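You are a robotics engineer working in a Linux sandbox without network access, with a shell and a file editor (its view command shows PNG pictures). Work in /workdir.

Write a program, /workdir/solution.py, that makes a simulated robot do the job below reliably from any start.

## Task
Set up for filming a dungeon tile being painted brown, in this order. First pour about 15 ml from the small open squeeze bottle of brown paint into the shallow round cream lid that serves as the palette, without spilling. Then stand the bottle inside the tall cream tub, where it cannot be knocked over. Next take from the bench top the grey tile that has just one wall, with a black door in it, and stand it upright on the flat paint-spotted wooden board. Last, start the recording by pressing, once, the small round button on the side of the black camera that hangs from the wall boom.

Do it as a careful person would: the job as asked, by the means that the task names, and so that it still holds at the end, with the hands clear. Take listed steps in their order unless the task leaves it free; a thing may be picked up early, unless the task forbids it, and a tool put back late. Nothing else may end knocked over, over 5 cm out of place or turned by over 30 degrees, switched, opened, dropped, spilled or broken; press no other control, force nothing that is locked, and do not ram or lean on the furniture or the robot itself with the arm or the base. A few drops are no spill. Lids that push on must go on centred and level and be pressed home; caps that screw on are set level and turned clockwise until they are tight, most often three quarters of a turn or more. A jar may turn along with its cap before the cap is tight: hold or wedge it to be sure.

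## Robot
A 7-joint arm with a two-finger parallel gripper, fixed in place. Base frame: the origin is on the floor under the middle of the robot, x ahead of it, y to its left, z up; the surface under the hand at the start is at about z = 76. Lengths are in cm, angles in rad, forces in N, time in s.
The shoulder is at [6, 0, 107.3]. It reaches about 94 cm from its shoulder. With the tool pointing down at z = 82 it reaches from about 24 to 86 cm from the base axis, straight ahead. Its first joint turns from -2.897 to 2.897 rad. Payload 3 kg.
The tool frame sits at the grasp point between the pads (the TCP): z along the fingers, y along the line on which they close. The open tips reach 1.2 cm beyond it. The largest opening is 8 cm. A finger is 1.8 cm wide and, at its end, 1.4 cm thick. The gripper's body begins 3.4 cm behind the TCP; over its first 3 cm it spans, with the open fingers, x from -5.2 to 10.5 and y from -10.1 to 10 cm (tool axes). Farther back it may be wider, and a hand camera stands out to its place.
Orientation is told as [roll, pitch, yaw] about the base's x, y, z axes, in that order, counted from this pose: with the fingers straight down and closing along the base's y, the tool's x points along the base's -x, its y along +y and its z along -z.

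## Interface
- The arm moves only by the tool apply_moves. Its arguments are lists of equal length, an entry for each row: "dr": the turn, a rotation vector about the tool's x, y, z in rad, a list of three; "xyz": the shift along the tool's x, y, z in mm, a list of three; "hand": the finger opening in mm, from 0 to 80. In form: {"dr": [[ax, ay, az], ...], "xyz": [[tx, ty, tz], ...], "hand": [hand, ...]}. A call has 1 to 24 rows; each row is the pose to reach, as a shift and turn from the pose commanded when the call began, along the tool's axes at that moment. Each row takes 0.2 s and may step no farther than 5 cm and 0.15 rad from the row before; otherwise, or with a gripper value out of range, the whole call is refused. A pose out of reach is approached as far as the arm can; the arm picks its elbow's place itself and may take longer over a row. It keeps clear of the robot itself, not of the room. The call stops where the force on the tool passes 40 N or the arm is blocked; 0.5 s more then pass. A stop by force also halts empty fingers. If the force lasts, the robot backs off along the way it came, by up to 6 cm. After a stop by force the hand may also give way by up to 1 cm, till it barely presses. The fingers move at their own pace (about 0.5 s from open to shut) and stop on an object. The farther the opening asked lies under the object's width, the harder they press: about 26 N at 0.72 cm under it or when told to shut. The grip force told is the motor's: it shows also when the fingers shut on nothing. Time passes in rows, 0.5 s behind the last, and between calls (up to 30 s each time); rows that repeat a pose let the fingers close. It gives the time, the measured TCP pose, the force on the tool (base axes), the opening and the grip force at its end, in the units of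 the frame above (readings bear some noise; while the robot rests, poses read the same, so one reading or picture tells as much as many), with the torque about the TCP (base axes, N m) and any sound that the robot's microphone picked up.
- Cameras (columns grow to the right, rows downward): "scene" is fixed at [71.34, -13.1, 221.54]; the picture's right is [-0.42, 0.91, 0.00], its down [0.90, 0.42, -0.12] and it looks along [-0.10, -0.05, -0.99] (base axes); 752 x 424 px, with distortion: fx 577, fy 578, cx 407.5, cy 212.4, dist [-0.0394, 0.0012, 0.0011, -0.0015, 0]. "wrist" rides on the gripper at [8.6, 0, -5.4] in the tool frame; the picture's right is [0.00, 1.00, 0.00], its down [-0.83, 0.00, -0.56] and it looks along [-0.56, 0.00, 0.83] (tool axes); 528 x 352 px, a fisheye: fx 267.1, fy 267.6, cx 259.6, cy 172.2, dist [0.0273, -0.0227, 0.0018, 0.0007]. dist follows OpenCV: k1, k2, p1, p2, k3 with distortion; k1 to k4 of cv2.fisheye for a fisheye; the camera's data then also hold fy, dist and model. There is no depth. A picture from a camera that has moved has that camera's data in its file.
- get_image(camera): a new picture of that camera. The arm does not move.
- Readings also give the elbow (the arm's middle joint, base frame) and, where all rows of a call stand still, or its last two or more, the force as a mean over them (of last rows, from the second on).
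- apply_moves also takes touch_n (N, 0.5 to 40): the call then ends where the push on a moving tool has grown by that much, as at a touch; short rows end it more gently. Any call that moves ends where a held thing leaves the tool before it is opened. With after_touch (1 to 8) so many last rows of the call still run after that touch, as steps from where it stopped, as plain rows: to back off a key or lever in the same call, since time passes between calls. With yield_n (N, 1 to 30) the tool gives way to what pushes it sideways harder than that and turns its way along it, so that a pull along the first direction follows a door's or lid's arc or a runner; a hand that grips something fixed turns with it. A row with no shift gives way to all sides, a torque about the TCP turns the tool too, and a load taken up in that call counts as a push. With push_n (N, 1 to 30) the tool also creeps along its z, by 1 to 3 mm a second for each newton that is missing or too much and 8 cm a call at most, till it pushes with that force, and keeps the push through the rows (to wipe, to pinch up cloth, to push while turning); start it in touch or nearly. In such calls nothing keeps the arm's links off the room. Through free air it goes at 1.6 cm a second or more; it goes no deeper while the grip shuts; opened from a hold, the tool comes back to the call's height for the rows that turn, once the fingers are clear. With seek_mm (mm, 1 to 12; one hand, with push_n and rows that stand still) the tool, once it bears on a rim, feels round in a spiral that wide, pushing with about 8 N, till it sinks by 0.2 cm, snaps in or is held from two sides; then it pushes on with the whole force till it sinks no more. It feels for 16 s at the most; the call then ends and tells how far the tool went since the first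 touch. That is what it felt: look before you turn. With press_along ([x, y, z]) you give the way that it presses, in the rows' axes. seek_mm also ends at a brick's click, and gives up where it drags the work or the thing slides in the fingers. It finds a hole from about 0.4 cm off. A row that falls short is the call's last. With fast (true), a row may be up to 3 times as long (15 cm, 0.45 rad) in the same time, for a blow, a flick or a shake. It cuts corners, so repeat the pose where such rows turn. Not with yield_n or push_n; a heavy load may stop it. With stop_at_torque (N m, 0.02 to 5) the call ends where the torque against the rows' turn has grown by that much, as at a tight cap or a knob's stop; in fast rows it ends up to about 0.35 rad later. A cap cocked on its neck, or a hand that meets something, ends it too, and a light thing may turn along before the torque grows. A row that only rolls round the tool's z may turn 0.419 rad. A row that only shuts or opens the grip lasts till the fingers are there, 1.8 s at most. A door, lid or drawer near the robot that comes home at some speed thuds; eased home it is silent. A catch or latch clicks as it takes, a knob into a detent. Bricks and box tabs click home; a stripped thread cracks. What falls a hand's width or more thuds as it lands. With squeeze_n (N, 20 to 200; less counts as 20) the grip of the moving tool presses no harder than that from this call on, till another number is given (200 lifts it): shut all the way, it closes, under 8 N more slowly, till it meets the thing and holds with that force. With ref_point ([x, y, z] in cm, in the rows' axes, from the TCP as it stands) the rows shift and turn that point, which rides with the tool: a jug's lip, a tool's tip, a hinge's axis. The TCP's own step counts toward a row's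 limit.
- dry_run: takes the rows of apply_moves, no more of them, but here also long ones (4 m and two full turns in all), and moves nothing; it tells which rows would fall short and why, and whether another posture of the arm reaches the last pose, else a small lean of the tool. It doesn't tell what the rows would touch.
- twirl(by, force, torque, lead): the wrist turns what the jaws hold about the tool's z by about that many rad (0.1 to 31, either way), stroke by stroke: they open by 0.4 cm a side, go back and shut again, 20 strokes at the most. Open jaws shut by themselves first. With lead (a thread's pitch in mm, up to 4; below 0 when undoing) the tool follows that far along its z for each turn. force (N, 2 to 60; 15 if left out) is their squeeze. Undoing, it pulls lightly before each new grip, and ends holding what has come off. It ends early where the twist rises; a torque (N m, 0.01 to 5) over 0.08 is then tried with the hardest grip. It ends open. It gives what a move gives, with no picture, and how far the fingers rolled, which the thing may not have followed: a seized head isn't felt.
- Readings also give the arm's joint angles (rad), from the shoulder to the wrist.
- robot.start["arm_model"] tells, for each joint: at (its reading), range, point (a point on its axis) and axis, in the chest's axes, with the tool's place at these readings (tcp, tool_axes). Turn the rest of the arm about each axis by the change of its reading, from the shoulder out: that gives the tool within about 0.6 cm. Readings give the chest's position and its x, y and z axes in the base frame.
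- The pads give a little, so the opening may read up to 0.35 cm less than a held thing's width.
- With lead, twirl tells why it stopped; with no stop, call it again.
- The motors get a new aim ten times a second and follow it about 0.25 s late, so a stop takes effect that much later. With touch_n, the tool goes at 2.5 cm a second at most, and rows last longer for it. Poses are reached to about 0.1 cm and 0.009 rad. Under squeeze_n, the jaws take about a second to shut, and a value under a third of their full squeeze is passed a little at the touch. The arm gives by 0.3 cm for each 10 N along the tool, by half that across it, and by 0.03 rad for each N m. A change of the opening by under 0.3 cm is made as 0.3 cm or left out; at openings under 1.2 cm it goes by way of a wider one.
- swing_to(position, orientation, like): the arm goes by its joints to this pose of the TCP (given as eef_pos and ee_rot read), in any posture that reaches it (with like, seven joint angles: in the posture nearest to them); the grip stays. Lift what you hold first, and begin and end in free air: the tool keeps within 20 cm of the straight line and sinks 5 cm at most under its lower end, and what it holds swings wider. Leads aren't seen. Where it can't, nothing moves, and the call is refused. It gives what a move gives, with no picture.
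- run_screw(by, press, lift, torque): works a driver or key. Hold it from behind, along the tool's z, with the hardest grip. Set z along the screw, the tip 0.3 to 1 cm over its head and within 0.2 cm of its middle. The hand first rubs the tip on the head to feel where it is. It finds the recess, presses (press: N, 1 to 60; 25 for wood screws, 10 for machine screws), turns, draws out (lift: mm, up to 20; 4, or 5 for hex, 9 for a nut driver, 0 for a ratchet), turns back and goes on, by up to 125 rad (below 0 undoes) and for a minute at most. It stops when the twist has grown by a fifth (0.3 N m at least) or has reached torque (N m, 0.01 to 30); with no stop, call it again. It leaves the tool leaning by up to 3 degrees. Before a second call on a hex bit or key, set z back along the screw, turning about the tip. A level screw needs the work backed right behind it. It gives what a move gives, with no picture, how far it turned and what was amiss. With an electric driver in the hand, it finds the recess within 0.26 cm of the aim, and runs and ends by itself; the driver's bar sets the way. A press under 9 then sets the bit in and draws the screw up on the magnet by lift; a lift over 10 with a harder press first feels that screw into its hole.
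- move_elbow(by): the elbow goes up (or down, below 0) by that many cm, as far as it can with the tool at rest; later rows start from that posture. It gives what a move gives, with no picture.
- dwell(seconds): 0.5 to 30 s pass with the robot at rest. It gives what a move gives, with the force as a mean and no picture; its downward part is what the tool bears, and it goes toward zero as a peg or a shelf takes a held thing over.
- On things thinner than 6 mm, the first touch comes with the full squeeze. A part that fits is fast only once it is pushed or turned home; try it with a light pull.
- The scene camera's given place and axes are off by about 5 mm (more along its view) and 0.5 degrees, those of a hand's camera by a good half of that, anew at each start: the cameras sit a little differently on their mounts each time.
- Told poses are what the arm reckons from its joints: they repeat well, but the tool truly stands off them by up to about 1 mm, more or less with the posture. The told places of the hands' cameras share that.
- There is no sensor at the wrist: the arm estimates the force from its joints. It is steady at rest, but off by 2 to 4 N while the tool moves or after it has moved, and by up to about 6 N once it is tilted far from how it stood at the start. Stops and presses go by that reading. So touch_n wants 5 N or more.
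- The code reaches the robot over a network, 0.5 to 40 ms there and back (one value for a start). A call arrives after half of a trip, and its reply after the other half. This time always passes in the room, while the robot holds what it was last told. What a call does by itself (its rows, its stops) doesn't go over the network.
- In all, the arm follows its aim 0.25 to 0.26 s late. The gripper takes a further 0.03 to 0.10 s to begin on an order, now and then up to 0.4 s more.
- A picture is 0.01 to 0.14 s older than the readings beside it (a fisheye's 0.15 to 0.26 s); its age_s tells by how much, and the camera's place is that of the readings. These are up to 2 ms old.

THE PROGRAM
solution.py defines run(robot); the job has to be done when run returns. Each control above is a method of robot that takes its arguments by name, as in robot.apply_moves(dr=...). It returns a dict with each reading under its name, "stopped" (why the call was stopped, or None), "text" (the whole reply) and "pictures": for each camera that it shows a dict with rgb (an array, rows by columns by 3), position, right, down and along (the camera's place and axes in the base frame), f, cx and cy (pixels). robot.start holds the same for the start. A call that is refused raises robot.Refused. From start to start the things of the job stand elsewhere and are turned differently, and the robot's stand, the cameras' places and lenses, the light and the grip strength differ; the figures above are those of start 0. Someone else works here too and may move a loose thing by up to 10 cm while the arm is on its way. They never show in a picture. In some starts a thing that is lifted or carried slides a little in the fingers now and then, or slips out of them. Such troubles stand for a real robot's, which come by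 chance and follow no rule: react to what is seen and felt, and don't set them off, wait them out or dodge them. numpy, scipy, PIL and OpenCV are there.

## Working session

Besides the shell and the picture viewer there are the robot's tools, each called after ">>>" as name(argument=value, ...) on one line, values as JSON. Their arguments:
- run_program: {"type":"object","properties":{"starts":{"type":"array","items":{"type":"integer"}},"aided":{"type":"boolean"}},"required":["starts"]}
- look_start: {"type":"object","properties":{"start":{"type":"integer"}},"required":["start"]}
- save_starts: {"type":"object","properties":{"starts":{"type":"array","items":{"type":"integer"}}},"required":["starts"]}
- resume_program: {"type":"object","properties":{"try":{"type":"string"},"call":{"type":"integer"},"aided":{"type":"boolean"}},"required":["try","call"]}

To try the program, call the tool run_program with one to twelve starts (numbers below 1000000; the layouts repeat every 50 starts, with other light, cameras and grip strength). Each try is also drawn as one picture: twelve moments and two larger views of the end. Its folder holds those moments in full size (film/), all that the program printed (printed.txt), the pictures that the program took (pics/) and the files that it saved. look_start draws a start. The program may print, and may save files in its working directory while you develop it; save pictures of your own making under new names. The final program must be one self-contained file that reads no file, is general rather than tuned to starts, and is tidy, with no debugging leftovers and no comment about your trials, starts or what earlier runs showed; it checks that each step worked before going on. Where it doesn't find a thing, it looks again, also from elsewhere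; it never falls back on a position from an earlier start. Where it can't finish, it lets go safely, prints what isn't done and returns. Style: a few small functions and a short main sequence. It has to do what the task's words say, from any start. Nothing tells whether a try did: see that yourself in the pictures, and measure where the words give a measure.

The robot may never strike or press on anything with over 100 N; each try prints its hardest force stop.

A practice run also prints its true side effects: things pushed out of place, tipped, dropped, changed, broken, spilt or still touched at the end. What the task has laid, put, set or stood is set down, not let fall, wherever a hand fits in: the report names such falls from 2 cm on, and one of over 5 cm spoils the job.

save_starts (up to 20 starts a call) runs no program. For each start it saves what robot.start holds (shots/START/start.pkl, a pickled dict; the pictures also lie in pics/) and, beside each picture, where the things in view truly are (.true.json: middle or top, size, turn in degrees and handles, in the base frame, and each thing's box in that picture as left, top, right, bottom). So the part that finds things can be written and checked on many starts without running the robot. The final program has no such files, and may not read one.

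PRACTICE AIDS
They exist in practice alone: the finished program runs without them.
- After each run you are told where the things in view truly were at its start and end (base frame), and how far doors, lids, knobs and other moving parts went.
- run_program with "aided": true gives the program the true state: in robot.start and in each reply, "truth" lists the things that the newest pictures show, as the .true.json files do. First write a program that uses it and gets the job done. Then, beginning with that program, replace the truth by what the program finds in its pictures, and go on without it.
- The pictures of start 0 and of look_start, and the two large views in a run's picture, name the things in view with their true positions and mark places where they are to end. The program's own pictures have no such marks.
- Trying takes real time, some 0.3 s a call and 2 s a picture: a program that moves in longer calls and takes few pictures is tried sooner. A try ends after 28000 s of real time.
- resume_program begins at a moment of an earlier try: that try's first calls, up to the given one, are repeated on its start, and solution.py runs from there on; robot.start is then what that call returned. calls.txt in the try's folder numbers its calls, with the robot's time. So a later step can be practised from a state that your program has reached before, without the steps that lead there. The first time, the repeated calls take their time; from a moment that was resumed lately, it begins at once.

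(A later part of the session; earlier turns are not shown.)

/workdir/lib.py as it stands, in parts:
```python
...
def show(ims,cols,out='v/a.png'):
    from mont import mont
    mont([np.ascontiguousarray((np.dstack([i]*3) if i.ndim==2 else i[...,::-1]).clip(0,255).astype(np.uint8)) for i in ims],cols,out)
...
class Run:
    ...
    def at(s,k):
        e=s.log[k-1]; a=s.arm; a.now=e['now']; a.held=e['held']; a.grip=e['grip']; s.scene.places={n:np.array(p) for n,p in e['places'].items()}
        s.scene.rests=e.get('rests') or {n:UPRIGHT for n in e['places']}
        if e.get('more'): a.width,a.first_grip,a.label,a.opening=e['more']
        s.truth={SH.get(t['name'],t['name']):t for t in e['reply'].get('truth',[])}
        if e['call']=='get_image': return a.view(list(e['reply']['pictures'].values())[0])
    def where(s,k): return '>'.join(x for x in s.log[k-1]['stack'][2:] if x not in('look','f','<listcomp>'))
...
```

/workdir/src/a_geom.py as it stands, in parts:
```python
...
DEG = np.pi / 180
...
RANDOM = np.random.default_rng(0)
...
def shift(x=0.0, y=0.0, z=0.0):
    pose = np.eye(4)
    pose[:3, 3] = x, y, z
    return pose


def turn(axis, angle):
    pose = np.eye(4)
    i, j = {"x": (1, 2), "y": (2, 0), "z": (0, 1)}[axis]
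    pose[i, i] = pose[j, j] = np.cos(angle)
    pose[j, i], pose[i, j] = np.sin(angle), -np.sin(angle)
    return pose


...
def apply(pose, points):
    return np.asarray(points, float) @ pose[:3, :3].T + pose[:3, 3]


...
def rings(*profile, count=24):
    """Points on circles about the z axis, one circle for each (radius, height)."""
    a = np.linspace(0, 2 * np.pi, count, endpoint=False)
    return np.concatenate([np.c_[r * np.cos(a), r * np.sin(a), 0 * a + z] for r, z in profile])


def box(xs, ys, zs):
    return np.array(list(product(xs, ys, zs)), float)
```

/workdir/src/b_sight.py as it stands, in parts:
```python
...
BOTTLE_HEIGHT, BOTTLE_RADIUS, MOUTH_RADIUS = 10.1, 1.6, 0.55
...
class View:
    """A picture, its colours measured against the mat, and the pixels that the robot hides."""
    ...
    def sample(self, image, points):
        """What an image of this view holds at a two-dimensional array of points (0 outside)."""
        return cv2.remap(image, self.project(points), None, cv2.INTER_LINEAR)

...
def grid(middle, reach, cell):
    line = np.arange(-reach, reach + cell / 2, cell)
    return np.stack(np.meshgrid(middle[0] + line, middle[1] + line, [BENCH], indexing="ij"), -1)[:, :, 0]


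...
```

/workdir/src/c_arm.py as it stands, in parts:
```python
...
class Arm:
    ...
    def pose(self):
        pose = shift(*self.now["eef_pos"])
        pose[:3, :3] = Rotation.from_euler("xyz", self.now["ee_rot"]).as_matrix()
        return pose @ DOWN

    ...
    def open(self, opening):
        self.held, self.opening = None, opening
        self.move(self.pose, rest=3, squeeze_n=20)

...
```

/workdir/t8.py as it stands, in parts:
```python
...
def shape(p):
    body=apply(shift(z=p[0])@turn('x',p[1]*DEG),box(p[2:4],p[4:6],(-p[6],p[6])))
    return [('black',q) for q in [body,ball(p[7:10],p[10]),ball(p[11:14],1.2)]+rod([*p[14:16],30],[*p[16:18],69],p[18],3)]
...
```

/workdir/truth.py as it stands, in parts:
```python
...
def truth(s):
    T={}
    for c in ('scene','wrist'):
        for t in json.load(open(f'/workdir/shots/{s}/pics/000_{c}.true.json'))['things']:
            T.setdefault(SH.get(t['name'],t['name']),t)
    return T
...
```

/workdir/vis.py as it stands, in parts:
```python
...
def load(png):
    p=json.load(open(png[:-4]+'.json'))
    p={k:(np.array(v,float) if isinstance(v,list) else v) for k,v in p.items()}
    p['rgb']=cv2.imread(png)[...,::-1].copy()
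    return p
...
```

```bash
cd /workdir && cat lib.py dev_log.py dev_restore.py rv.py t25.py mk.sh; ls runs | tail -30
```

```text
import glob,types,pickle,json,time,sys
for f in sorted(glob.glob('/workdir/src/[a-y]_*.py')): exec(compile(open(f).read(),f,'exec'))
from truth import truth,bench,start,rz,SH
import vis
def fake(st): return types.SimpleNamespace(start=st)
def draw(view,name,place,im=None,rest=UPRIGHT,col=(255,0,255)):
    im=view.camera['rgb'].copy() if im is None else im
    for c,p in SHAPES[name]: cv2.polylines(im,[view.outline(apply(standing(place)@rest,p))],True,col,1,cv2.LINE_AA,4)
    return im
def wrap(a,p=360): return (a+p/2)%p-p/2
def true_place(s,n):
    if n=='camera':
        b=bench(s)
        if b is None: return None
        y=b[1]+np.arctan2(-.94,.33); return np.array([*(b[0]-rz(y)@BUTTON)[:2],y])
    t=truth(s)[n]; return np.array([*t['centre'][:2],t['yaw']*DEG])
def load_run(folder,with_start=True):
    st,log=pickle.load(open(folder+'/log.pkl','rb')); arm=Arm(fake(st)); V=[]
    if with_start: V=[('s0',arm.view(st['pictures']['scene'])),('w0',arm.view(st['pictures']['wrist']))]
    for n,now,r in log:
        arm.now=now; arm.opening=now['finger_gap']
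        V.append((n,arm.view(list(r['pictures'].values())[0])))
    return arm,V
def show(ims,cols,out='v/a.png'):
    from mont import mont
    mont([np.ascontiguousarray((np.dstack([i]*3) if i.ndim==2 else i[...,::-1]).clip(0,255).astype(np.uint8)) for i in ims],cols,out)
def offline_scene(s):
    f=sorted(glob.glob(f'runs/013_start{s}'))[-1]
    arm,V=load_run(f,False); sc=Scene(arm)
    ok=sc.take_stock([v for n,v in V[1::2]],[v for n,v in V[2::2]])
    return sc,ok,V
def height_picture(sc,half=55,k=5):
    c=sc.middle[:2].round().astype(int); H=np.pad(sc.heights,60)[c[0]+175-half:c[0]+175+half,c[1]+175-half:c[1]+175+half]
    im=cv2.applyColorMap((np.sqrt(H/42)*255).astype(np.uint8),cv2.COLORMAP_TURBO)[...,::-1]
    im=cv2.resize(np.ascontiguousarray(im),None,fx=k,fy=k,interpolation=0)
    P=lambda p:(int((p[1]-c[1]+half+.5)*k),int((p[0]-c[0]+half+.5)*k))
    for n,p in sc.places.items(): cv2.circle(im,P(p),int(THINGS.get(n,4)*k),(255,255,255),1); cv2.putText(im,n[:3],P(p),0,.4,(255,255,255))
    for p in sc.cups: cv2.circle(im,P(p),4*k,(255,0,255),1)
    return im
class Run:
    def __init__(s,folder):
        s.start,s.log,extra=pickle.load(open('runs/'+folder+'/log.pkl','rb')); s.arm=Arm(fake(s.start)); s.scene=Scene(s.arm)
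        if extra: s.scene.heights,s.scene.cups=extra
        s.pics=[k+1 for k,e in enumerate(s.log) if e['call']=='get_image']
    def at(s,k):
        e=s.log[k-1]; a=s.arm; a.now=e['now']; a.held=e['held']; a.grip=e['grip']; s.scene.places={n:np.array(p) for n,p in e['places'].items()}
        s.scene.rests=e.get('rests') or {n:UPRIGHT for n in e['places']}
        if e.get('more'): a.width,a.first_grip,a.label,a.opening=e['more']
        s.truth={SH.get(t['name'],t['name']):t for t in e['reply'].get('truth',[])}
        if e['call']=='get_image': return a.view(list(e['reply']['pictures'].values())[0])
    def where(s,k): return '>'.join(x for x in s.log[k-1]['stack'][2:] if x not in('look','f','<listcomp>'))
    def picture(s,k,lines=True):
        v=s.at(k); im=v.camera['rgb'].copy()
        if lines:
            for n,p in s.scene.places.items():
                if n!=s.arm.held and (np.r_[p[:2],80]-v.eye)@v.axes[2]>3: draw(v,n,p,im,s.scene.rests[n])
            if s.arm.held:
                for c,p in SHAPES[s.arm.held]: cv2.polylines(im,[v.outline(apply(s.arm.pose@np.linalg.inv(s.arm.grip),p))],True,(0,255,0),1,cv2.LINE_AA,4)
        cv2.putText(im,f'{k} {s.where(k)}',(20,14),0,0.45,(255,255,0)); return cv2.resize(im,(528,352))
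def crop(v,p,half=45,k=4):
    u,w=v.project([*p[:2],77]).round().astype(int); im=np.pad(v.camera['rgb'],((half,half),(half,half),(0,0)))[w:w+2*half,u:u+2*half]
    return cv2.resize(im,None,fx=k,fy=k,interpolation=cv2.INTER_CUBIC)
def unroll(v,place):
    away=np.arctan2(*(place[:2]-v.eye[:2])[::-1])+np.linspace(-1.2,1.2,240)[:,None]
    z=np.linspace(2.8,-0.6,171)
    wall=np.stack(np.broadcast_arrays(LID_BORE*np.cos(away),LID_BORE*np.sin(away),z),-1)+(*place[:2],BENCH)
    im=v.sample(v.rgb,wall).transpose(1,0,2).copy()
    for h in (0.25,1.0,1.75): im[int(round((2.8-h)*50)),::20]=(255,0,255)
    return cv2.resize(im,(360,256))
def side_view(v,p):
    a=np.arctan2(*(v.eye[:2]-p[:2])[::-1])+np.linspace(-1.3,1.3,90)[None]; z=np.linspace(10,2,321)[:,None]
    pts=np.stack(np.broadcast_arrays(1.5*np.cos(a),1.5*np.sin(a),z),-1)+(*p[:2],BENCH)
    im=(v.sample(v.rgb,pts)*1.6).clip(0,255)
    for h in range(3,10): im[(10-h)*40,:6]=(255,0,255)
    return im
note=brief=print
def binding(arm,way,q):
    worst=(99,)
    for i,p in enumerate(way):
        q,ok=arm.solve(p[None],q.reshape(1,7),8); c,rad=arm.body(q); d,j=arm.obstacles.query(c[0]); d=d-rad; b=np.argmin(d)
        d2=c[0,:,2]-BENCH+1-rad
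        if d[b]<worst[0]: worst=(d[b].round(1),'step',i,'ball',int(b),(arm.obstacles.data[j[b]]-(0,0,76)).round().tolist())
        if d2.min()<worst[0]: worst=(d2.min().round(1),'step',i,'ball',int(np.argmin(d2)),'bench')
    return worst

# ---- development wrapper: logs every call
import pickle,time,traceback,sys
_run=run
class _Rec:
    def __init__(s,robot): s.r=robot; s.start=robot.start; s.Refused=robot.Refused; s.log=[]; s.now=robot.start; s.seen={}; s.hand={}; s.was=False; s.note(robot.start)
    def note(s,r):
        for t in r.get('truth',[]):
            c=np.array(t['centre']); o=s.seen.get(t['name'])
            if o is not None and 'clear mix' not in t['name'] and np.linalg.norm(c-o)>0.25 and not any(k in t['name'] and _S and _S[0].arm.held==n for k,n in (('stone paint bottle','bottle'),('single','tile'))):
                (note if any(k in t['name'] for k in ('stone paint bottle','single')) and s.was else brief)(f"MOVED {t['name']} {o}->{c} tilt {t.get('tilt')} call {len(s.log)}")
            s.seen[t['name']]=c
            a=_S[0].arm if _S else None
            if a and a.held and {'bottle':'earth stone paint bottle','tile':'single doorway tile'}[a.held]==t['name']:
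                P=a.pose@np.linalg.inv(a.grip); d=a.pose[:3,:3].T@(c-apply(P,(0,0,5.05 if a.held=='bottle' else 2.9)))
                d=np.r_[d,(t.get('tilt',0)-np.degrees(np.arccos(min(1,P[2,2]))))/8]
                note('inhand',len(s.log),d.round(2))
                if abs(d-s.hand.setdefault(a.held,d)).max()>0.35: brief(f"SLID {a.held} {len(s.log)} {(d*(1,1,1,8)).round(1)}"); s.hand[a.held]=d
    def __getattr__(s,n):
        def f(**k):
            st=[x.name for x in traceback.extract_stack()[:-1] if x.filename.endswith('solution.py')]
            try: r=getattr(s.r,n)(**k)
            except s.Refused as e: brief(f'REFUSED {n} {str(e)[:80]}'); raise
            if n!='get_image':
                s.now=r
                if r['stopped']: (note if 'as much as was asked' in r['stopped'] and st[-2] in ('set_down','press_button') else brief)(f"STOP {len(s.log)+1} {st[-2]} {r['stopped'][:75]}")
                if r.get('heard') and 'press_button' not in st: brief(f'SOUND {len(s.log)+1} {st[-2]} '+str(r['heard']))
            a=_S[0].arm if _S else None
            if a and a.held: s.was=True
            if a and not a.held: s.hand={}
            if a and 'move_tile' in st and not a.held and 'set_down' not in st and n!='get_image' and 'take' in st: s.was=False
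            s.log.append(dict(call=n,args=k,stack=st,now=s.now,reply=r,held=a and a.held,grip=a and a.grip,places={n:np.array(p) for n,p in _S[0].places.items()} if _S else {},rests=dict(_S[0].rests) if _S else {},more=a and (a.width,a.first_grip,a.label,a.opening)))
            if n=='get_image': s.note(r)
            return r
        return f
_S=[]
_init=Scene.__init__
def _i(self,arm): _init(self,arm); _S.append(self)
Scene.__init__=_i
def run(robot):
    rec=_Rec(robot); t=time.process_time()
    try: _run(rec)
    except Exception as e: note(traceback.format_exc()); brief('EXC '+repr(e)+' '+'>'.join(x.name for x in traceback.extract_tb(e.__traceback__)[2:]))
    print(' | '.join(BRIEF),'| cpu',round(time.process_time()-t)); open('notes.txt','w').write(chr(10).join(NOTES))
    pickle.dump((robot.start,rec.log,_S and (_S[0].heights,_S[0].cups)),open('log.pkl','wb'))

import pickle
def restore(robot,folder,call):
    st,log,extra=pickle.load(open('/workdir/runs/'+folder+'/log.pkl','rb'))
    now=robot.start; robot.start=st; arm=Arm(robot); scene=Scene(arm); e=log[call-1]
    arm.now=now if 'eef_pos' in now else e['now']
    scene.heights,scene.cups=extra; scene.places={n:np.array(p) for n,p in e['places'].items()}; arm.held,arm.grip=e['held'],e['grip']
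    scene.rests=e.get('rests') or {n:UPRIGHT for n in e['places']}; arm.width=arm.now['finger_gap']
    if e.get('more'): arm.width,arm.first_grip,arm.label,_=e['more']
    arm.opening=0 if arm.held else arm.now['finger_gap']
    return arm,scene
from lib import *
r=Run(sys.argv[1]); ks=eval(sys.argv[2]) if len(sys.argv)>2 else None
if ks is None: print([(k,r.where(k)) for k in r.pics])
else: show([r.picture(k) for k in ks],min(3,len(ks)))
from lib import *
from scipy.optimize import minimize
np.set_printoptions(precision=2,suppress=True,linewidth=200)
D=[]
for f in '033_start1,033_start2,033_start9,033_start10,033_start12,032_start4,032_start5,032_start6,032_start7,028_start24,033_start8,033_start11'.split(','):
    r=Run(f); ks=[k for k in r.pics if r.log[k-1]['held']=='bottle' and r.log[k-1]['reply']['pictures'].get('wrist') is not None and k<105]
    G=r.log[ks[0]-1]['grip']; L=[]
    for k in ks:
        v=r.at(k); T=r.truth.get('bottle',{})
        if T.get('tilt',0)>10 and abs(r.arm.pose[2,1])<0.55: L.append((v,r.arm.pose,T['tilt']))
    D.append((f,G,L))
def trial(eps,prior,green,half,blur,gamma=0):
    SIDE = np.array([rings((BOTTLE_RADIUS, z), count=120)[60-half:61+half] for z in np.arange(0.1, 5.3, 0.07)])
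    def markings(view, bottle):
        edges = np.array(np.gradient(view.sample(view.colour, apply(bottle, SIDE)), axis=(0, 1)))
        edges /= np.sqrt((edges ** 2).sum((0, 3), keepdims=True) + eps ** 2)
        return edges.ravel() / np.linalg.norm(edges)
    res=[];Q=[]
    for f,G,L in D:
        for v,_,_ in L:
            v.colour=np.dstack([v.light,v.tint[...,2]*green])
            if gamma: v.colour=np.dstack([(v.rgb[...,1]/255)**gamma,v.tint[...,2]*green])
            if blur: v.colour=cv2.GaussianBlur(v.colour,(0,0),blur)
        ref=markings(L[0][0],L[0][1]@np.linalg.inv(G)); e=[]
        for v,P,t in L:
            def grip(x,z,a): return shift(x,0,z)@G@turn('y',a)
            def score(s): return markings(v,P@np.linalg.inv(grip(*s)))@ref-prior*s[0]**2
            s0=max(box([0],np.arange(-0.3,1.0,0.15),np.arange(-4,27,2)*DEG),key=score)
            o=minimize(lambda s:-score(s),s0,method='Nelder-Mead',options=dict(initial_simplex=s0+np.r_[np.zeros((1,3)),np.diag([.1,.1,.02])],xatol=2e-3,fatol=1e-4))
            e.append(t-np.degrees(np.arccos((P@np.linalg.inv(grip(*o.x)))[2,2]))); Q.append(-o.fun)
        e=np.array(e); res.append(e-e.mean())
    a=np.concatenate(res); print((eps,prior,green,half,blur,gamma),'std',a.std().round(2),'max',abs(a).max().round(2),'q',np.min(Q).round(2),np.array([x.std() for x in res]),flush=True)
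for p in eval(sys.argv[1]): trial(*p)
cat src/[a-z]_*.py $1 > solution.py; python3 -m py_compile solution.py; wc -l solution.py
027_start0
027_start1
027_start3
028_start0
028_start1
028_start24
028_start3
029_start24
030_start3
031_start0
032_start1
032_start2
032_start4
032_start5
032_start6
032_start7
033_start1
033_start10
033_start11
033_start12
033_start13
033_start2
033_start8
033_start9
034_start11
034_start13
034_start14
034_start15
034_start16
034_start8
```

View /workdir/start0/pics/000_scene.png

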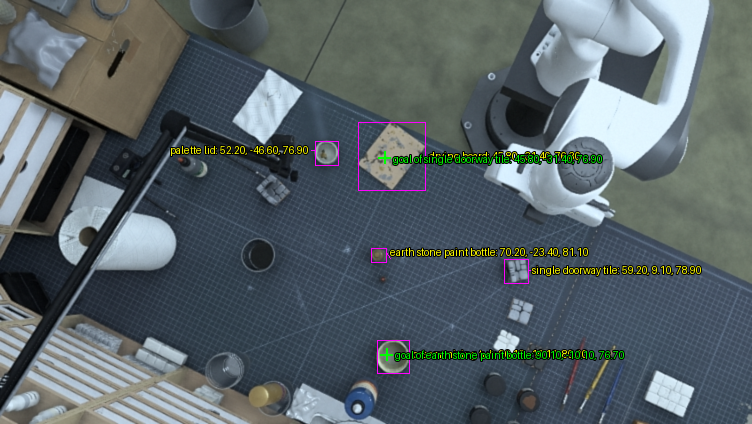

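```bash
cd /workdir && export OMP_NUM_THREADS=1 OPENBLAS_NUM_THREADS=1; python3 rv.py 034_start8; cat runs/034_start8/notes.txt | head -80
```

```text
[(3, 'survey'), (4, 'survey'), (6, 'survey'), (7, 'survey'), (11, 'survey'), (12, 'survey'), (18, 'pour>attempt>pour_portion>hold_bottle>take>reach>confirm'), (20, 'pour>attempt>pour_portion>hold_bottle>take>confirm'), (23, 'pour>attempt>pour_portion>hold_bottle>take'), (30, 'pour>attempt>pour_portion>reach>confirm'), (32, 'pour>attempt>pour_portion'), (35, 'pour>attempt>pour_portion'), (38, 'pour>attempt>pour_portion'), (43, 'pour>attempt>inspect'), (52, 'attempt>stow_bottle>reach>confirm'), (54, 'attempt>stow_bottle'), (61, 'attempt>stow_bottle'), (65, 'attempt>move_tile>take>reach>confirm'), (67, 'attempt>move_tile>take>confirm'), (72, 'attempt>move_tile>reach>confirm'), (79, 'attempt>move_tile>inspect'), (81, 'attempt>move_tile>inspect>confirm>search'), (82, 'attempt>move_tile>inspect>confirm>search'), (89, 'attempt>move_tile>inspect>confirm>search'), (90, 'attempt>move_tile>inspect>confirm>search'), (98, 'attempt>move_tile>inspect'), (100, 'attempt>move_tile>inspect>confirm>search'), (101, 'attempt>move_tile>inspect>confirm>search'), (104, 'attempt>move_tile>inspect>confirm>search'), (105, 'attempt>move_tile>inspect>confirm>search'), (108, 'attempt>move_tile>inspect>confirm>search'), (109, 'attempt>move_tile>inspect>confirm>search'), (111, 'attempt>move_tile>inspect'), (113, 'attempt>move_tile>inspect>confirm>search'), (114, 'attempt>move_tile>inspect>confirm>search'), (116, 'attempt>move_tile>inspect>confirm>search'), (117, 'attempt>move_tile>inspect>confirm>search'), (119, 'attempt>move_tile>inspect'), (121, 'attempt>move_tile>inspect>confirm>search'), (122, 'attempt>move_tile>inspect>confirm>search'), (125, 'attempt>move_tile>inspect>confirm>search'),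 (126, 'attempt>move_tile>inspect>confirm>search'), (129, 'attempt>move_tile>inspect>confirm>search'), (130, 'attempt>move_tile>inspect>confirm>search'), (133, 'attempt>move_tile>inspect>confirm>search'), (134, 'attempt>move_tile>inspect>confirm>search'), (140, 'attempt>move_tile>take>reach>confirm'), (142, 'attempt>move_tile>take>reach>confirm>search'), (143, 'attempt>move_tile>take>reach>confirm>search'), (150, 'attempt>move_tile>take>reach>confirm>search'), (151, 'attempt>move_tile>take>reach>confirm>search'), (156, 'attempt>move_tile>take>reach>confirm'), (162, 'attempt>move_tile>take>reach>confirm>search'), (163, 'attempt>move_tile>take>reach>confirm>search'), (166, 'attempt>move_tile>take>reach>confirm>search'), (167, 'attempt>move_tile>take>reach>confirm>search'), (170, 'attempt>move_tile>take>reach>confirm>search'), (171, 'attempt>move_tile>take>reach>confirm>search'), (174, 'attempt>move_tile>take>reach>confirm>search'), (175, 'attempt>move_tile>take>reach>confirm>search'), (182, 'attempt>move_tile>take>reach>confirm'), (188, 'attempt>move_tile>take>reach>confirm>search'), (189, 'attempt>move_tile>take>reach>confirm>search'), (191, 'attempt>move_tile>take>reach>confirm>search'), (192, 'attempt>move_tile>take>reach>confirm>search'), (195, 'attempt>move_tile>take>reach>confirm>search'), (196, 'attempt>move_tile>take>reach>confirm>search'), (200, 'attempt>move_tile>take>reach>confirm>search'), (201, 'attempt>move_tile>take>reach>confirm>search'), (206, 'attempt>move_tile>take>reach>confirm'), (212, 'attempt>move_tile>take>reach>confirm>search'), (213, 'attempt>move_tile>take>reach>confirm>search'), (219, 'attempt>move_tile>take>reach>confirm>search'), (220, 'attempt>move_tile>take>reach>confirm>search')]
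confirm bottle [0.2  0.15 0.  ] 0.72
confirm bottle [-0.05  0.    0.  ] 0.49
inhand 30 [-0.08  0.01 -0.04  0.14]
slide [-0.08  0.07 19.2 ] -0.32
follow [-0.1  0.1 19.2]
confirm lid [0.18 0.43 0.  ] 0.82
pour option [3.67 0.9  6.5 ]
inhand 32 [ 0.8   0.05 -0.58  1.6 ]
SLID bottle 32 [ 0.8  0.  -0.6 12.8]
slide [-1.000e-01  1.000e-02  1.087e+01] -0.31
follow [-0.1  0.  10.9]
inhand 35 [ 0.41  0.03 -0.34  0.98]
SLID bottle 35 [ 0.4  0.  -0.3  7.8]
slide [-0.12  0.08 -0.12] -0.36
follow [-0.1  0.1 -0.1]
inhand 38 [-0.02 -0.06 -0.07  0.03]
SLID bottle 38 [-0.  -0.1 -0.1  0.3]
slide [-0.05 -0.   10.95] -0.34
follow [-0.  -0.  10.9]
(86.1)
inhand 43 [ 0.38  0.06 -0.35  1.03]
SLID bottle 43 [ 0.4  0.1 -0.4  8.2]
slide [-0.16  0.05  5.46] -0.32
follow [-0.2  0.1  5.5]
confirm lid [-0.05  0.05  0.  ] 0.83
  covered 1.0 rim 2.78 level 1.42
ml 22.7
inhand 52 [ 0.09  0.12 -0.17  0.73]
slide [ 0.06 -0.07  1.73] -0.53
follow [ 0.1 -0.1  1.7]
confirm tub [-0.35  0.1   0.  ] 0.8
inhand 54 [-0.11  0.1   0.21  0.23]
SLID bottle 54 [-0.1  0.1  0.2  1.8]
slide [ 0.04 -0.06  1.69] -0.54
down False [-0.01 -0.01 -0.34] [0.4, -1.0, -1.6]
MOVED earth stone paint bottle [66.1 57.8 91.3]->[66.  57.6 81.5] tilt 0 call 61
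confirm tile [0.28 0.12 0.04] 0.6
confirm tile [ 0.05  0.02 -0.01] 0.5
inhand 72 [-0.53  0.06 -0.01 -0.04]
confirm board [0.33 0.23 0.  ] 0.73
STOP 75 set_down stopped in row 12: the force on the tool changed by as much as was asked; t
down True [0.03 0.08 0.05] [0.9, 0.2, 1.1]
MOVED single doorway tile [30.2 25.7 88.5]->[30.5 26.  79.5] tilt 0 call 79
confirm tile [ 0.02  0.38 -0.01] 0.09
lost tile [ 0.02  0.38 -0.01] 0.09
found tile [14.2 13.  78.6] up [ 0.8  0.  -0.6]
confirm tile [ 0.65 -0.62 -0.11] 0.01
lost tile [ 0.65 -0.62 -0.11] 0.01
found tile [13.1 11.9 78.6] up [ 0.8  0.  -0.6]
confirm tile [0.15 0.03 0.  ] 0.01
lost tile [0.15 0.03 0.  ] 0.01
found tile [ 4.7 14.4 78.6] up [ 0.8  0.  -0.6]
confirm tile [ 1.05 -0.18 -0.07] 0.0
lost tile [ 1.05 -0.18 -0.07] 0.00
found tile [30.5 25.7 76. ] up [0. 0. 1.]
TROUBLE the tile doesn't stay in its place
confirm tile [-0.05  0.62 -0.13] 0.1
lost tile [-0.05  0.62 -0.13] 0.10
found tile [ 9.9  9.5 78.6] up [-1.  0.  0.]
tight
tight
tight
TROUBLE no clear way for the arm
tight
tight
confirm tile [-1.15 -0.4   0.02] 0.03
lost tile [-1.15 -0.4   0.02] 0.03
TROUBLE the tile isn't to be found
tight
tight
confirm tile [-1.3  -0.3   0.03] 0.03
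lost tile [-1.3  -0.3   0.03] 0.03
found tile [30.4 25.9 76. ] up [0. 0. 1.]
tight
tight
confirm tile [-1.25  0.8  -0.11] 0.06
lost tile [-1.25  0.8  -0.11] 0.06
found tile [30.5 25.9 76. ] up [0. 0. 1.]
tight
tight
```

```bash
cd /workdir && export OMP_NUM_THREADS=1 OPENBLAS_NUM_THREADS=1; cat > t26.py <<'EOF'
from lib import *
from scipy.optimize import minimize
np.set_printoptions(precision=1,suppress=True,linewidth=200)
D=[]
for f in '034_start8,034_start11,034_start13,034_start14,034_start15,034_start16'.split(','):
    r=Run(f); k0=[k for k in r.pics if r.where(k).endswith('hold_bottle>take')][0]
    ks=[k for k in r.pics if r.log[k-1]['held']=='bottle' and r.log[k-1]['reply']['pictures'].get('wrist') is not None]
    G=r.log[ks[0]-1]['more'][1]; v=r.at(k0); L=[(v,r.arm.pose,0)]
    for k in ks:
        v=r.at(k); T=r.truth.get('bottle',{})
        L.append((v,r.arm.pose,T.get('tilt',np.nan) if abs(r.arm.pose[2,1])<0.7 and T.get('tilt',0)>10 else np.nan))
    D.append((f,G,L))
if len(sys.argv)<2:
    S=np.array([rings((BOTTLE_RADIUS, z), count=240)[70:171] for z in np.arange(8,-1, -0.05)])
    show([ (v.sample(v.rgb,apply(P@np.linalg.inv(G),S))*1.8).clip(0,255) for f,G,L in D for v,P,t in L[:1]+L[1:4]]+[],12)
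EOF
python3 t26.py
```

```text
(no output)
```

View /workdir/v/a.png

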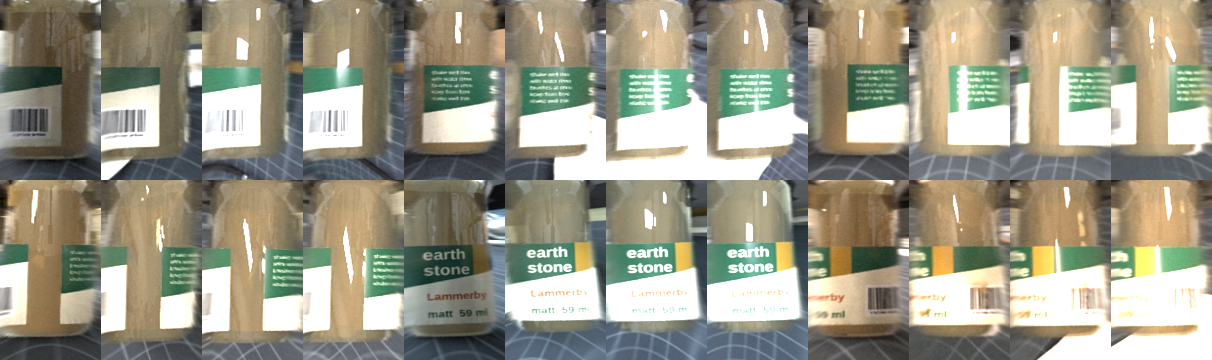

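```bash
cd /workdir && export OMP_NUM_THREADS=1 OPENBLAS_NUM_THREADS=1; cat > t27.py <<'EOF'
from lib import *
from scipy.optimize import minimize,least_squares
np.set_printoptions(precision=2,suppress=True,linewidth=200)
D=[]
for f in '034_start8,034_start11,034_start13,034_start14,034_start15,034_start16,033_start1,033_start2,033_start9,033_start10,033_start12,032_start4,032_start5,032_start6,032_start7,028_start24,033_start8,033_start11'.split(','):
    r=Run(f); k0=[k for k in r.pics if r.where(k).endswith('hold_bottle>take')][:1]
    ks=[k for k in r.pics if r.log[k-1]['held']=='bottle' and r.log[k-1]['reply']['pictures'].get('wrist') is not None and k<105]
    G=r.log[ks[0]-1]['more'][1] if r.log[ks[0]-1].get('more') else r.log[ks[0]-1]['grip']; L=[]
    for k in k0+ks:
        v=r.at(k); T=r.truth.get('bottle',{})
        L.append((k,{k:v.camera[k] for k in v.camera},v.eye,r.arm.pose,T.get('tilt',np.nan),T.get('centre')))
    D.append((f,G,L))
pickle.dump(D,open('v/held.pkl','wb'))
for f,G,L in D:
    out=[]
    for k,c,eye,P,t,C in L:
        if C is None or not t>10 or abs(P[2,1])>0.75: continue
        def res(s):
            B=P@np.linalg.inv(shift(s[0],s[3],s[1])@G@turn('y',s[2]))
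            return np.r_[apply(B,(0,0,5.05))-C,(np.degrees(np.arccos(B[2,2]))-t)/5]
        s=least_squares(res,[0,0,0,0]).x; out.append(f'{k}:({s[0]:.2f},{s[1]:.2f},{s[2]/DEG:.1f})')
    print(f,' '.join(out))
EOF
python3 t27.py
```

```text
034_start8 30:(-0.12,-0.09,-1.8) 32:(-0.12,0.05,-0.4) 43:(-0.15,-0.04,-1.1)
034_start11 57:(-0.07,-0.06,0.0) 68:(-0.11,-0.02,0.9) 76:(-0.13,0.03,2.2) 87:(-0.08,-0.02,2.2)
034_start13 29:(-0.28,-0.05,0.2) 51:(-0.34,0.02,-0.1) 80:(-0.15,0.09,0.3) 91:(-0.24,0.06,-0.6) 93:(-0.15,0.09,-0.2) 104:(-0.21,0.07,-0.1)
034_start14 30:(0.14,-0.06,-0.4) 32:(0.15,0.03,-0.5) 35:(0.11,0.00,-1.1) 37:(0.11,0.00,-1.1) 41:(0.18,-0.01,-0.1) 43:(0.20,-0.02,-0.1) 45:(0.06,0.02,-1.1) 48:(0.12,0.00,-0.7) 51:(0.21,0.04,-0.1) 55:(0.15,0.01,-0.0)
034_start15 30:(-0.04,-0.05,1.5) 32:(0.02,0.05,1.2) 35:(-0.00,-0.06,0.8) 37:(-0.00,-0.06,0.8) 41:(-0.06,-0.02,1.0) 43:(-0.07,-0.05,0.7) 45:(-0.09,0.00,0.2) 48:(-0.11,-0.02,0.2) 51:(-0.10,-0.00,0.7) 55:(-0.11,-0.02,0.8)
034_start16 29:(-0.18,-0.01,-0.1) 31:(-0.21,-0.02,-1.0) 34:(-0.15,-0.07,1.1) 36:(-0.15,-0.07,1.1) 40:(-0.14,-0.01,0.7) 42:(-0.13,-0.02,1.2) 44:(-0.13,-0.01,0.4) 47:(-0.11,0.01,1.6) 49:(-0.11,0.01,1.6) 53:(-0.14,0.10,4.8)
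033_start1 28:(0.00,0.04,0.5) 29:(0.00,0.04,0.5) 32:(-0.04,0.04,0.0) 38:(-0.08,0.03,0.4) 39:(0.00,0.08,0.4) 42:(0.03,-0.02,0.2) 48:(0.06,0.05,0.6)
033_start2 34:(-0.18,0.01,-0.7) 35:(-0.18,0.01,-0.7) 42:(-0.20,0.03,-1.0) 48:(-0.19,0.17,-0.7) 49:(-0.19,0.17,-0.7) 51:(-0.20,0.09,-0.1) 57:(-0.14,0.11,0.2)
033_start9 24:(0.16,-0.02,0.2) 25:(0.13,-0.08,0.2) 27:(0.14,-0.01,0.1) 33:(0.22,-0.02,0.3) 34:(0.16,0.06,0.3) 36:(0.09,-0.04,0.1) 42:(0.15,0.01,0.7)
033_start10 24:(-0.31,0.00,0.1) 25:(-0.31,0.00,0.1) 28:(-0.30,-0.04,-0.1) 35:(-0.27,-0.10,0.4) 36:(-0.27,-0.10,0.4) 39:(-0.34,-0.13,-0.1) 45:(-0.27,-0.04,0.1)
033_start12 28:(-0.77,-0.04,-0.8) 29:(-0.77,-0.04,-0.8) 31:(-0.74,-0.05,-0.3) 37:(-0.72,-0.02,-0.9) 38:(-0.79,0.04,-0.9) 40:(-0.74,-0.04,0.0) 46:(-0.84,-0.07,-0.8) 47:(-0.78,0.01,-0.8) 49:(-0.72,-0.04,-0.2) 55:(-0.80,-0.06,-0.8)
032_start4 25:(-0.39,-0.04,0.4) 26:(-0.39,-0.04,0.4) 32:(-0.43,-0.06,-0.0) 38:(-0.43,0.02,0.4) 39:(-0.43,0.02,0.4) 43:(-0.48,-0.01,0.1) 49:(-0.49,0.02,-0.4)
032_start5 26:(-0.27,-0.05,-1.5) 27:(-0.27,-0.05,-1.5) 34:(-0.24,-0.02,-1.4) 43:(-0.22,-0.05,-0.5) 44:(-0.17,-0.01,-0.5) 51:(-0.24,0.00,-1.5) 61:(-0.19,-0.03,-0.1)
032_start6 27:(0.23,-0.06,0.5) 28:(0.23,-0.06,0.5) 32:(0.22,-0.04,0.1) 38:(0.20,0.03,0.4) 39:(0.20,0.03,0.4) 43:(0.21,-0.04,0.2) 50:(0.21,-0.05,0.7) 51:(0.21,-0.05,0.7) 55:(0.15,-0.04,-0.4) 61:(0.20,-0.02,0.6)
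032_start7 26:(-0.15,-0.06,0.3) 27:(-0.15,-0.06,0.3) 31:(-0.11,-0.09,0.2) 38:(-0.18,-0.03,0.2) 39:(-0.10,0.00,0.2) 43:(-0.22,-0.07,0.9) 51:(-0.12,-0.06,0.3)
028_start24 25:(-0.14,-0.02,0.2) 26:(-0.14,-0.02,0.2) 29:(-0.15,0.10,-0.2) 35:(-0.19,-0.01,-1.0) 36:(-0.21,0.02,-1.0) 39:(-0.15,0.06,-0.1) 45:(-0.16,0.02,-0.8) 46:(-0.19,0.07,-0.8) 50:(-0.27,0.04,-0.2) 57:(-0.13,0.06,-0.8)
033_start8 34:(-0.19,0.03,0.4) 35:(-0.19,-0.03,0.4) 47:(-0.11,-0.01,1.1) 57:(-0.26,-0.03,1.7) 58:(-0.26,-0.03,1.7) 64:(-0.10,0.03,1.3) 73:(-0.14,0.04,9.0) 74:(-0.14,0.04,9.0) 78:(-0.01,0.04,8.8) 86:(-0.12,0.04,9.9) 87:(-0.12,0.04,9.9) 94:(-0.08,0.15,8.9) 103:(-0.01,-0.02,17.0) 104:(-0.01,-0.02,17.0)
033_start11 28:(0.06,0.02,0.5) 29:(-0.00,0.02,-0.7) 35:(-0.12,0.10,0.9) 44:(-0.04,0.14,1.8) 45:(0.02,0.03,1.8) 49:(-0.16,0.12,1.1) 58:(-0.17,0.16,4.1) 59:(-0.17,0.16,4.1) 66:(-0.05,0.26,14.9) 74:(0.03,0.30,15.6) 75:(0.03,0.30,15.6) 78:(0.00,0.41,19.2) 87:(-0.02,0.37,19.0) 88:(-0.02,0.37,19.0) 93:(0.03,0.70,21.3) 103:(-0.06,0.78,22.1) 104:(-0.06,0.78,22.1)
```

```bash
cd /workdir && export OMP_NUM_THREADS=1 OPENBLAS_NUM_THREADS=1; cat > t28.py <<'EOF'
from lib import *
from scipy.optimize import least_squares
np.set_printoptions(precision=2,suppress=True,linewidth=220)
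D=pickle.load(open('v/held.pkl','rb'))
zs=np.arange(-0.5,5.5,0.025)
S=np.array([rings((BOTTLE_RADIUS, z), count=120)[42:79] for z in zs])
import matplotlib; matplotlib.use('Agg'); import matplotlib.pyplot as plt
fig,ax=plt.subplots(2,1,figsize=(11,7))
for f,G,L in D:
    for k,c,eye,P,t,C in L[:4]:
        if C is None or not t>10 or abs(P[2,1])>0.75: continue
        def res(s):
            B=P@np.linalg.inv(shift(s[0],s[3],s[1])@G@turn('y',s[2]))
            return np.r_[apply(B,(0,0,5.05))-C,(np.degrees(np.arccos(B[2,2]))-t)/5]
        s=least_squares(res,[0,0,0,0]).x
        v=View(c); v.eye=eye
        im=np.log(v.sample(v.rgb,apply(P@np.linalg.inv(shift(s[0],0,s[1])@G@turn('y',s[2])),S))+8).mean(1)
        ax[0].plot(zs,im[:,0]-im[:,1],lw=.6); ax[1].plot(zs,im[:,0]-1.5*im[:,2],lw=.6)
for a in ax: a.set_xticks(np.arange(-0.5,5.6,0.25)); a.grid()
plt.tight_layout(); plt.savefig('v/a.png',dpi=90)
EOF
python3 t28.py
```

```text
Traceback (most recent call last):
  File "/workdir/t28.py", line 7, in <module>
    import matplotlib; matplotlib.use('Agg'); import matplotlib.pyplot as plt
    ^^^^^^^^^^^^^^^^^
ModuleNotFoundError: No module named 'matplotlib'
```

View /workdir/v/a.png

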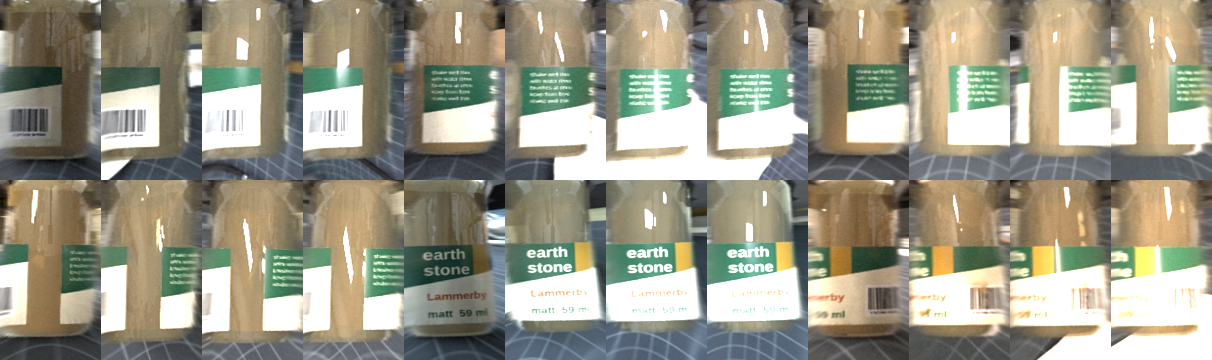

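```bash
cd /workdir && export OMP_NUM_THREADS=1 OPENBLAS_NUM_THREADS=1; cat > t28.py <<'EOF'
from lib import *
from scipy.optimize import least_squares
np.set_printoptions(precision=2,suppress=True,linewidth=220)
D=pickle.load(open('v/held.pkl','rb'))
zs=np.arange(-0.5,5.5,0.025)
S=np.array([rings((BOTTLE_RADIUS, z), count=120)[42:79] for z in zs])
im0=np.full((560,960,3),255,np.uint8)
for z in np.arange(-0.5,5.6,0.5): x=int((z+.5)*160); cv2.line(im0,(x,0),(x,560),(200,200,200)); cv2.putText(im0,str(z),(x,10),0,.4,(0,0,0))
for f,G,L in D:
    col=tuple(int(c) for c in RANDOM.integers(0,220,3))
    for k,c,eye,P,t,C in L[:3]:
        if C is None or not t>10 or abs(P[2,1])>0.75: continue
        def res(s):
            B=P@np.linalg.inv(shift(s[0],s[3],s[1])@G@turn('y',s[2]))
            return np.r_[apply(B,(0,0,5.05))-C,(np.degrees(np.arccos(B[2,2]))-t)/5]
        s=least_squares(res,[0,0,0,0]).x
        v=View(c); v.eye=eye
        im=np.log(v.sample(v.rgb,apply(P@np.linalg.inv(shift(s[0],0,s[1])@G@turn('y',s[2])),S))+8).mean(1)
        for y,o in ((im[:,0]-im[:,1],90),(im[:,0]-1.5*im[:,2],340)):
            cv2.polylines(im0,[np.c_[(zs+.5)*160,o-(y-y[-1])*150].astype(np.int32)],False,col,1,cv2.LINE_AA)
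cv2.imwrite('v/a.png',im0)
EOF
python3 t28.py
```

```text
(no output)
```

View /workdir/v/a.png

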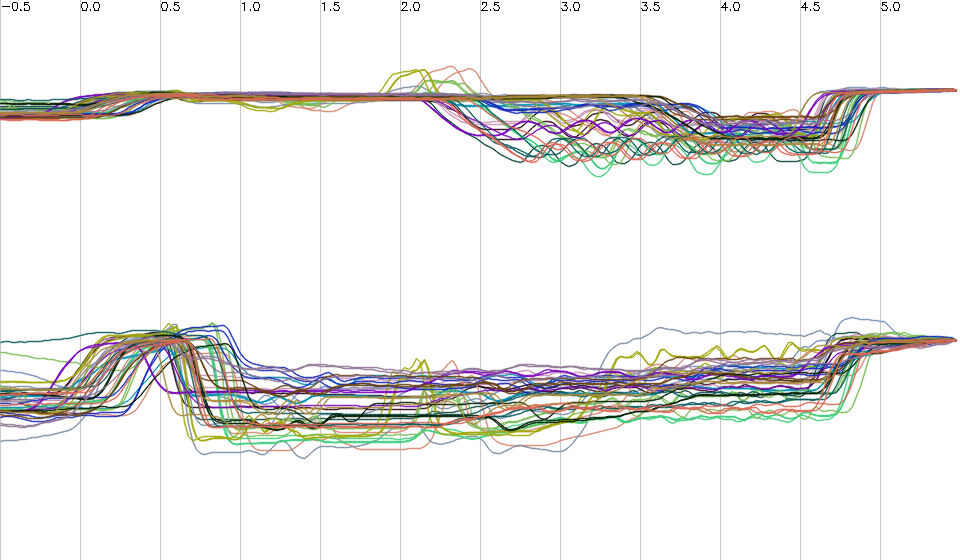

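```bash
cd /workdir && export OMP_NUM_THREADS=1 OPENBLAS_NUM_THREADS=1; cat > t29.py <<'EOF'
from lib import *
np.set_printoptions(precision=1,suppress=True,linewidth=220)
D=pickle.load(open('v/held.pkl','rb'))
VV={}
for f,G,L in D:
    for k,c,eye,P,t,C in L:
        v=View(c); v.eye=eye; VV[f,k]=v
def trial(gain=3,half=18,offs=(0.04,0.1,0.2,0.3),wb=1.5,verbose=False):
    E=np.array([[[rings((BOTTLE_RADIUS,z+s*side*o),count=120)[60-half:61+half] for o in offs] for s in (1,-1)] for z,side in ((4.75,1),(0.75,-1))])
    def sharp(v,B):
        c=np.log(v.sample(v.rgb,apply(B,E.reshape(-1,E.shape[-2],3)))+8).reshape(*E.shape[:-1],3)
        d=np.einsum('eoac,ec->eoa',c[:,0]-c[:,1],[[1,-1,0],[1,0,-wb]])
        return np.tanh(gain*d).mean((1,2))
    errs=[];Q=[]
    for f,G,L in D:
        k,c,eye,P,t,C=L[0]; v=VV[f,k]
        def fitit(v,P,G,starts,steps):
            g=lambda s: shift(s[0],0,s[1])@G@turn('y',s[2])
            sc=lambda s: sharp(v,P@np.linalg.inv(g(s))).sum()
            starts=sorted(starts,key=sc)[-1:]
            s=minimize(lambda u:-sc(u@steps),np.linalg.lstsq(np.transpose(steps),starts[0],rcond=None)[0],method='Nelder-Mead',options=dict(xatol=0.02,fatol=1,initial_simplex=np.linalg.lstsq(np.transpose(steps),starts[0],rcond=None)[0]+np.array([[0,0],[1,0],[0,1]]))).x@steps
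            return s,g(s),sharp(v,P@np.linalg.inv(g(s)))
        s0,G0,q0=fitit(v,P,G,box(np.arange(-1.2,1.21,0.15),np.arange(-.4,.41,.1),[0]),np.array([[.1,0,0],[0,.05,0]]))
        out=[];e=[]
        for k,c,eye,P,t,C in L[1:]:
            s,g,q=fitit(VV[f,k],P,G0,box([0],np.arange(-0.5,1.3,0.15),np.arange(-10,37,2)*DEG),np.array([[0,.05,0],[0,0,.02]]))
            Q.append(q); out.append(s[2]/DEG)
            if t>10 and abs(P[2,1])<0.6: e.append(np.degrees(np.arccos((P@np.linalg.inv(g))[2,2]))-t)
        errs+=e
        if verbose: print(f,s0[:2].round(2).tolist(),np.array(out),'err',np.array(e))
    errs=np.array(errs); print(gain,half,offs,wb,'mean',errs.mean().round(2),'std',errs.std().round(2),'max',abs(errs).max().round(1),'q',np.min(Q,0).round(2).tolist(),flush=True)
for p in eval(sys.argv[1]): trial(**p)
EOF
time python3 t29.py "[dict(verbose=True)]"
```

```text
034_start8 [-0.07, 0.08] [-0.5  0.4  0.2  0.2  0.2  1.1  1. ] err [-0.8 -0.9]
034_start11 [-0.3, 0.03] [-1.2 -1.  -0.9 -0.9 -1.   0.2  0.4  0.5  0.5  0.5  0.3  0.4] err [0.8 1.2 1.2 1.1]
034_start13 [-0.23, -0.01] [-0.5 -0.4 -0.7 -1.2 -1.1 -1.2 -0.4 -0.7 -0.9 -1.2 -1.1 -0.4] err [ 0.6  0.3  0.6 -0.1  0.3  0.2]
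034_start14 [-0.05, -0.03] [-1.3 -1.5 -1.2 -1.2 -1.5 -1.5 -1.3 -1.2 -1.1 -1.2  0.1  0. ] err [0.8 0.8 0.1 0.1 1.1 1.2 0.1 0.4 0.8 1. ]
034_start15 [-0.16, 0.02] [ 0.8  0.7  0.5  0.5  1.   1.1  1.1  0.9  9.7  1.4 -0.  -0.1] err [ 0.6  0.4  0.3  0.3 -0.1 -0.3 -0.8 -0.6 -7.4 -0.5]
034_start16 [-0.26, 0.12] [-0.2 -1.  -0.4 -0.4  0.4  0.2 -0.1 -0.  -0.1  4.   3.8  4.1] err [0.1 0.  1.3 1.2 0.3 0.8 0.4 1.3 1.4 0.7]
033_start1 [-0.15, -0.01] [-0.1  0.3 -0.1 -0.1  0.1 -0.1 -0.1  0.1] err [0.5 0.5 0.4 0.6]
033_start2 [0.06, 0.02] [0.1 2.1 2.7 2.8 2.2 2.6 3.1 2.6] err [-0.6 -3.  -2.9 -3.  -2.3 -2. ]
033_start9 [-0.04, -0.03] [ 0.3 -0.2 -0.7 -0.7 -0.1 -0.3 -0.4 -0.4] err [-0.1  0.3  0.8  0.8  0.2  0.8]
033_start10 [-0.17, 0.01] [-0.1  0.2  0.2  0.   0.4  0.4  0.7  0.9] err [ 0.1 -0.3  0.2  0.3 -0.5 -0.3]
033_start12 [-1.02, -0.09] [-0.5 -0.5 -1.  -0.5 -0.4 -0.5 -0.1 -0.5 -0.2 -1.3 -0.9] err [-0.3  0.2  0.1 -0.3  0.4 -0.2 -0.6  0.3 -0.5]
032_start4 [-0.16, 0.1] [0.2 1.5 1.2 1.3 1.4 1.6 1.6 1.5] err [ 0.2 -1.5 -0.7 -0.7 -1.3 -1.7]
032_start5 [-0.08, -0.1] [ 0.1 -0.2  0.4  0.2  0.2  0.9  1.   1.2] err [-1.3 -0.8 -0.6 -0.8]
032_start6 [0.12, 0.01] [-0.1  0.6  0.3  0.5  0.6  0.2  0.2  0.5  0.4  1.3  1.4] err [ 0.5 -0.5  0.  -0.1 -0.3  0.5  0.4 -0.9  0.2]
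032_start7 [-0.27, 0.0] [ 0.   1.2  0.3 -0.   1.1 -0.1 -0.1 -0.2] err [ 0.2 -1.  -0.   0.2 -0.2  0.3]
028_start24 [-0.52, 0.1] [-3.2 -3.5  0.6 -3.1 -3.3 -0.  -2.5 -3.1 -2.7 -3.8 -3.9] err [ 2.8  3.3 -1.3  1.8  3.3 -0.7  1.4  2.9  1.6]
033_start8 [-0.2, 0.03] [-0.2  1.1  1.5  1.6  0.9  8.4  8.3  7.9  8.6  8.6  8.4 16.2 16.4] err [ 0.5 -0.   0.2  0.1  0.3  0.5  0.5  0.8  1.   1.   0.5  0.5  0.5]
033_start11 [-0.07, 0.1] [ 0.   2.4  1.9  1.8  2.6  4.9  4.9 15.1 14.8 14.7 19.1 18.5 18.7 21.4 23.9 23.8] err [-0.6 -1.4 -0.1 -0.  -1.4 -0.7 -0.7 -0.2  0.5  0.6  0.   0.2  0.1 -0.2 -0.5 -0.4]
3 18 (0.04, 0.1, 0.2, 0.3) 1.5 mean 0.05 std 1.19 max 7.4 q [0.28, 0.15]
real	0m24.355s
user	0m22.106s
sys	0m2.022s
```

```bash
cd /workdir && export OMP_NUM_THREADS=1 OPENBLAS_NUM_THREADS=1; cat > t30.py <<'EOF'
from lib import *
D=pickle.load(open('v/held.pkl','rb'))
S=np.array([rings((BOTTLE_RADIUS, z), count=240)[75:166] for z in np.arange(5.6,-0.6, -0.035)])
ims=[]
for f,G,L in D:
    if f in ('034_start15','028_start24','033_start2'):
        for k,c,eye,P,t,C in (L[:1]+L[-9:])[:9]:
            v=View(c); v.eye=eye; ims.append((v.sample(v.rgb,apply(P@np.linalg.inv(G),S))*1.2).clip(0,255))
show(ims,9)
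EOF
python3 t30.py
```

```text
(no output)
```

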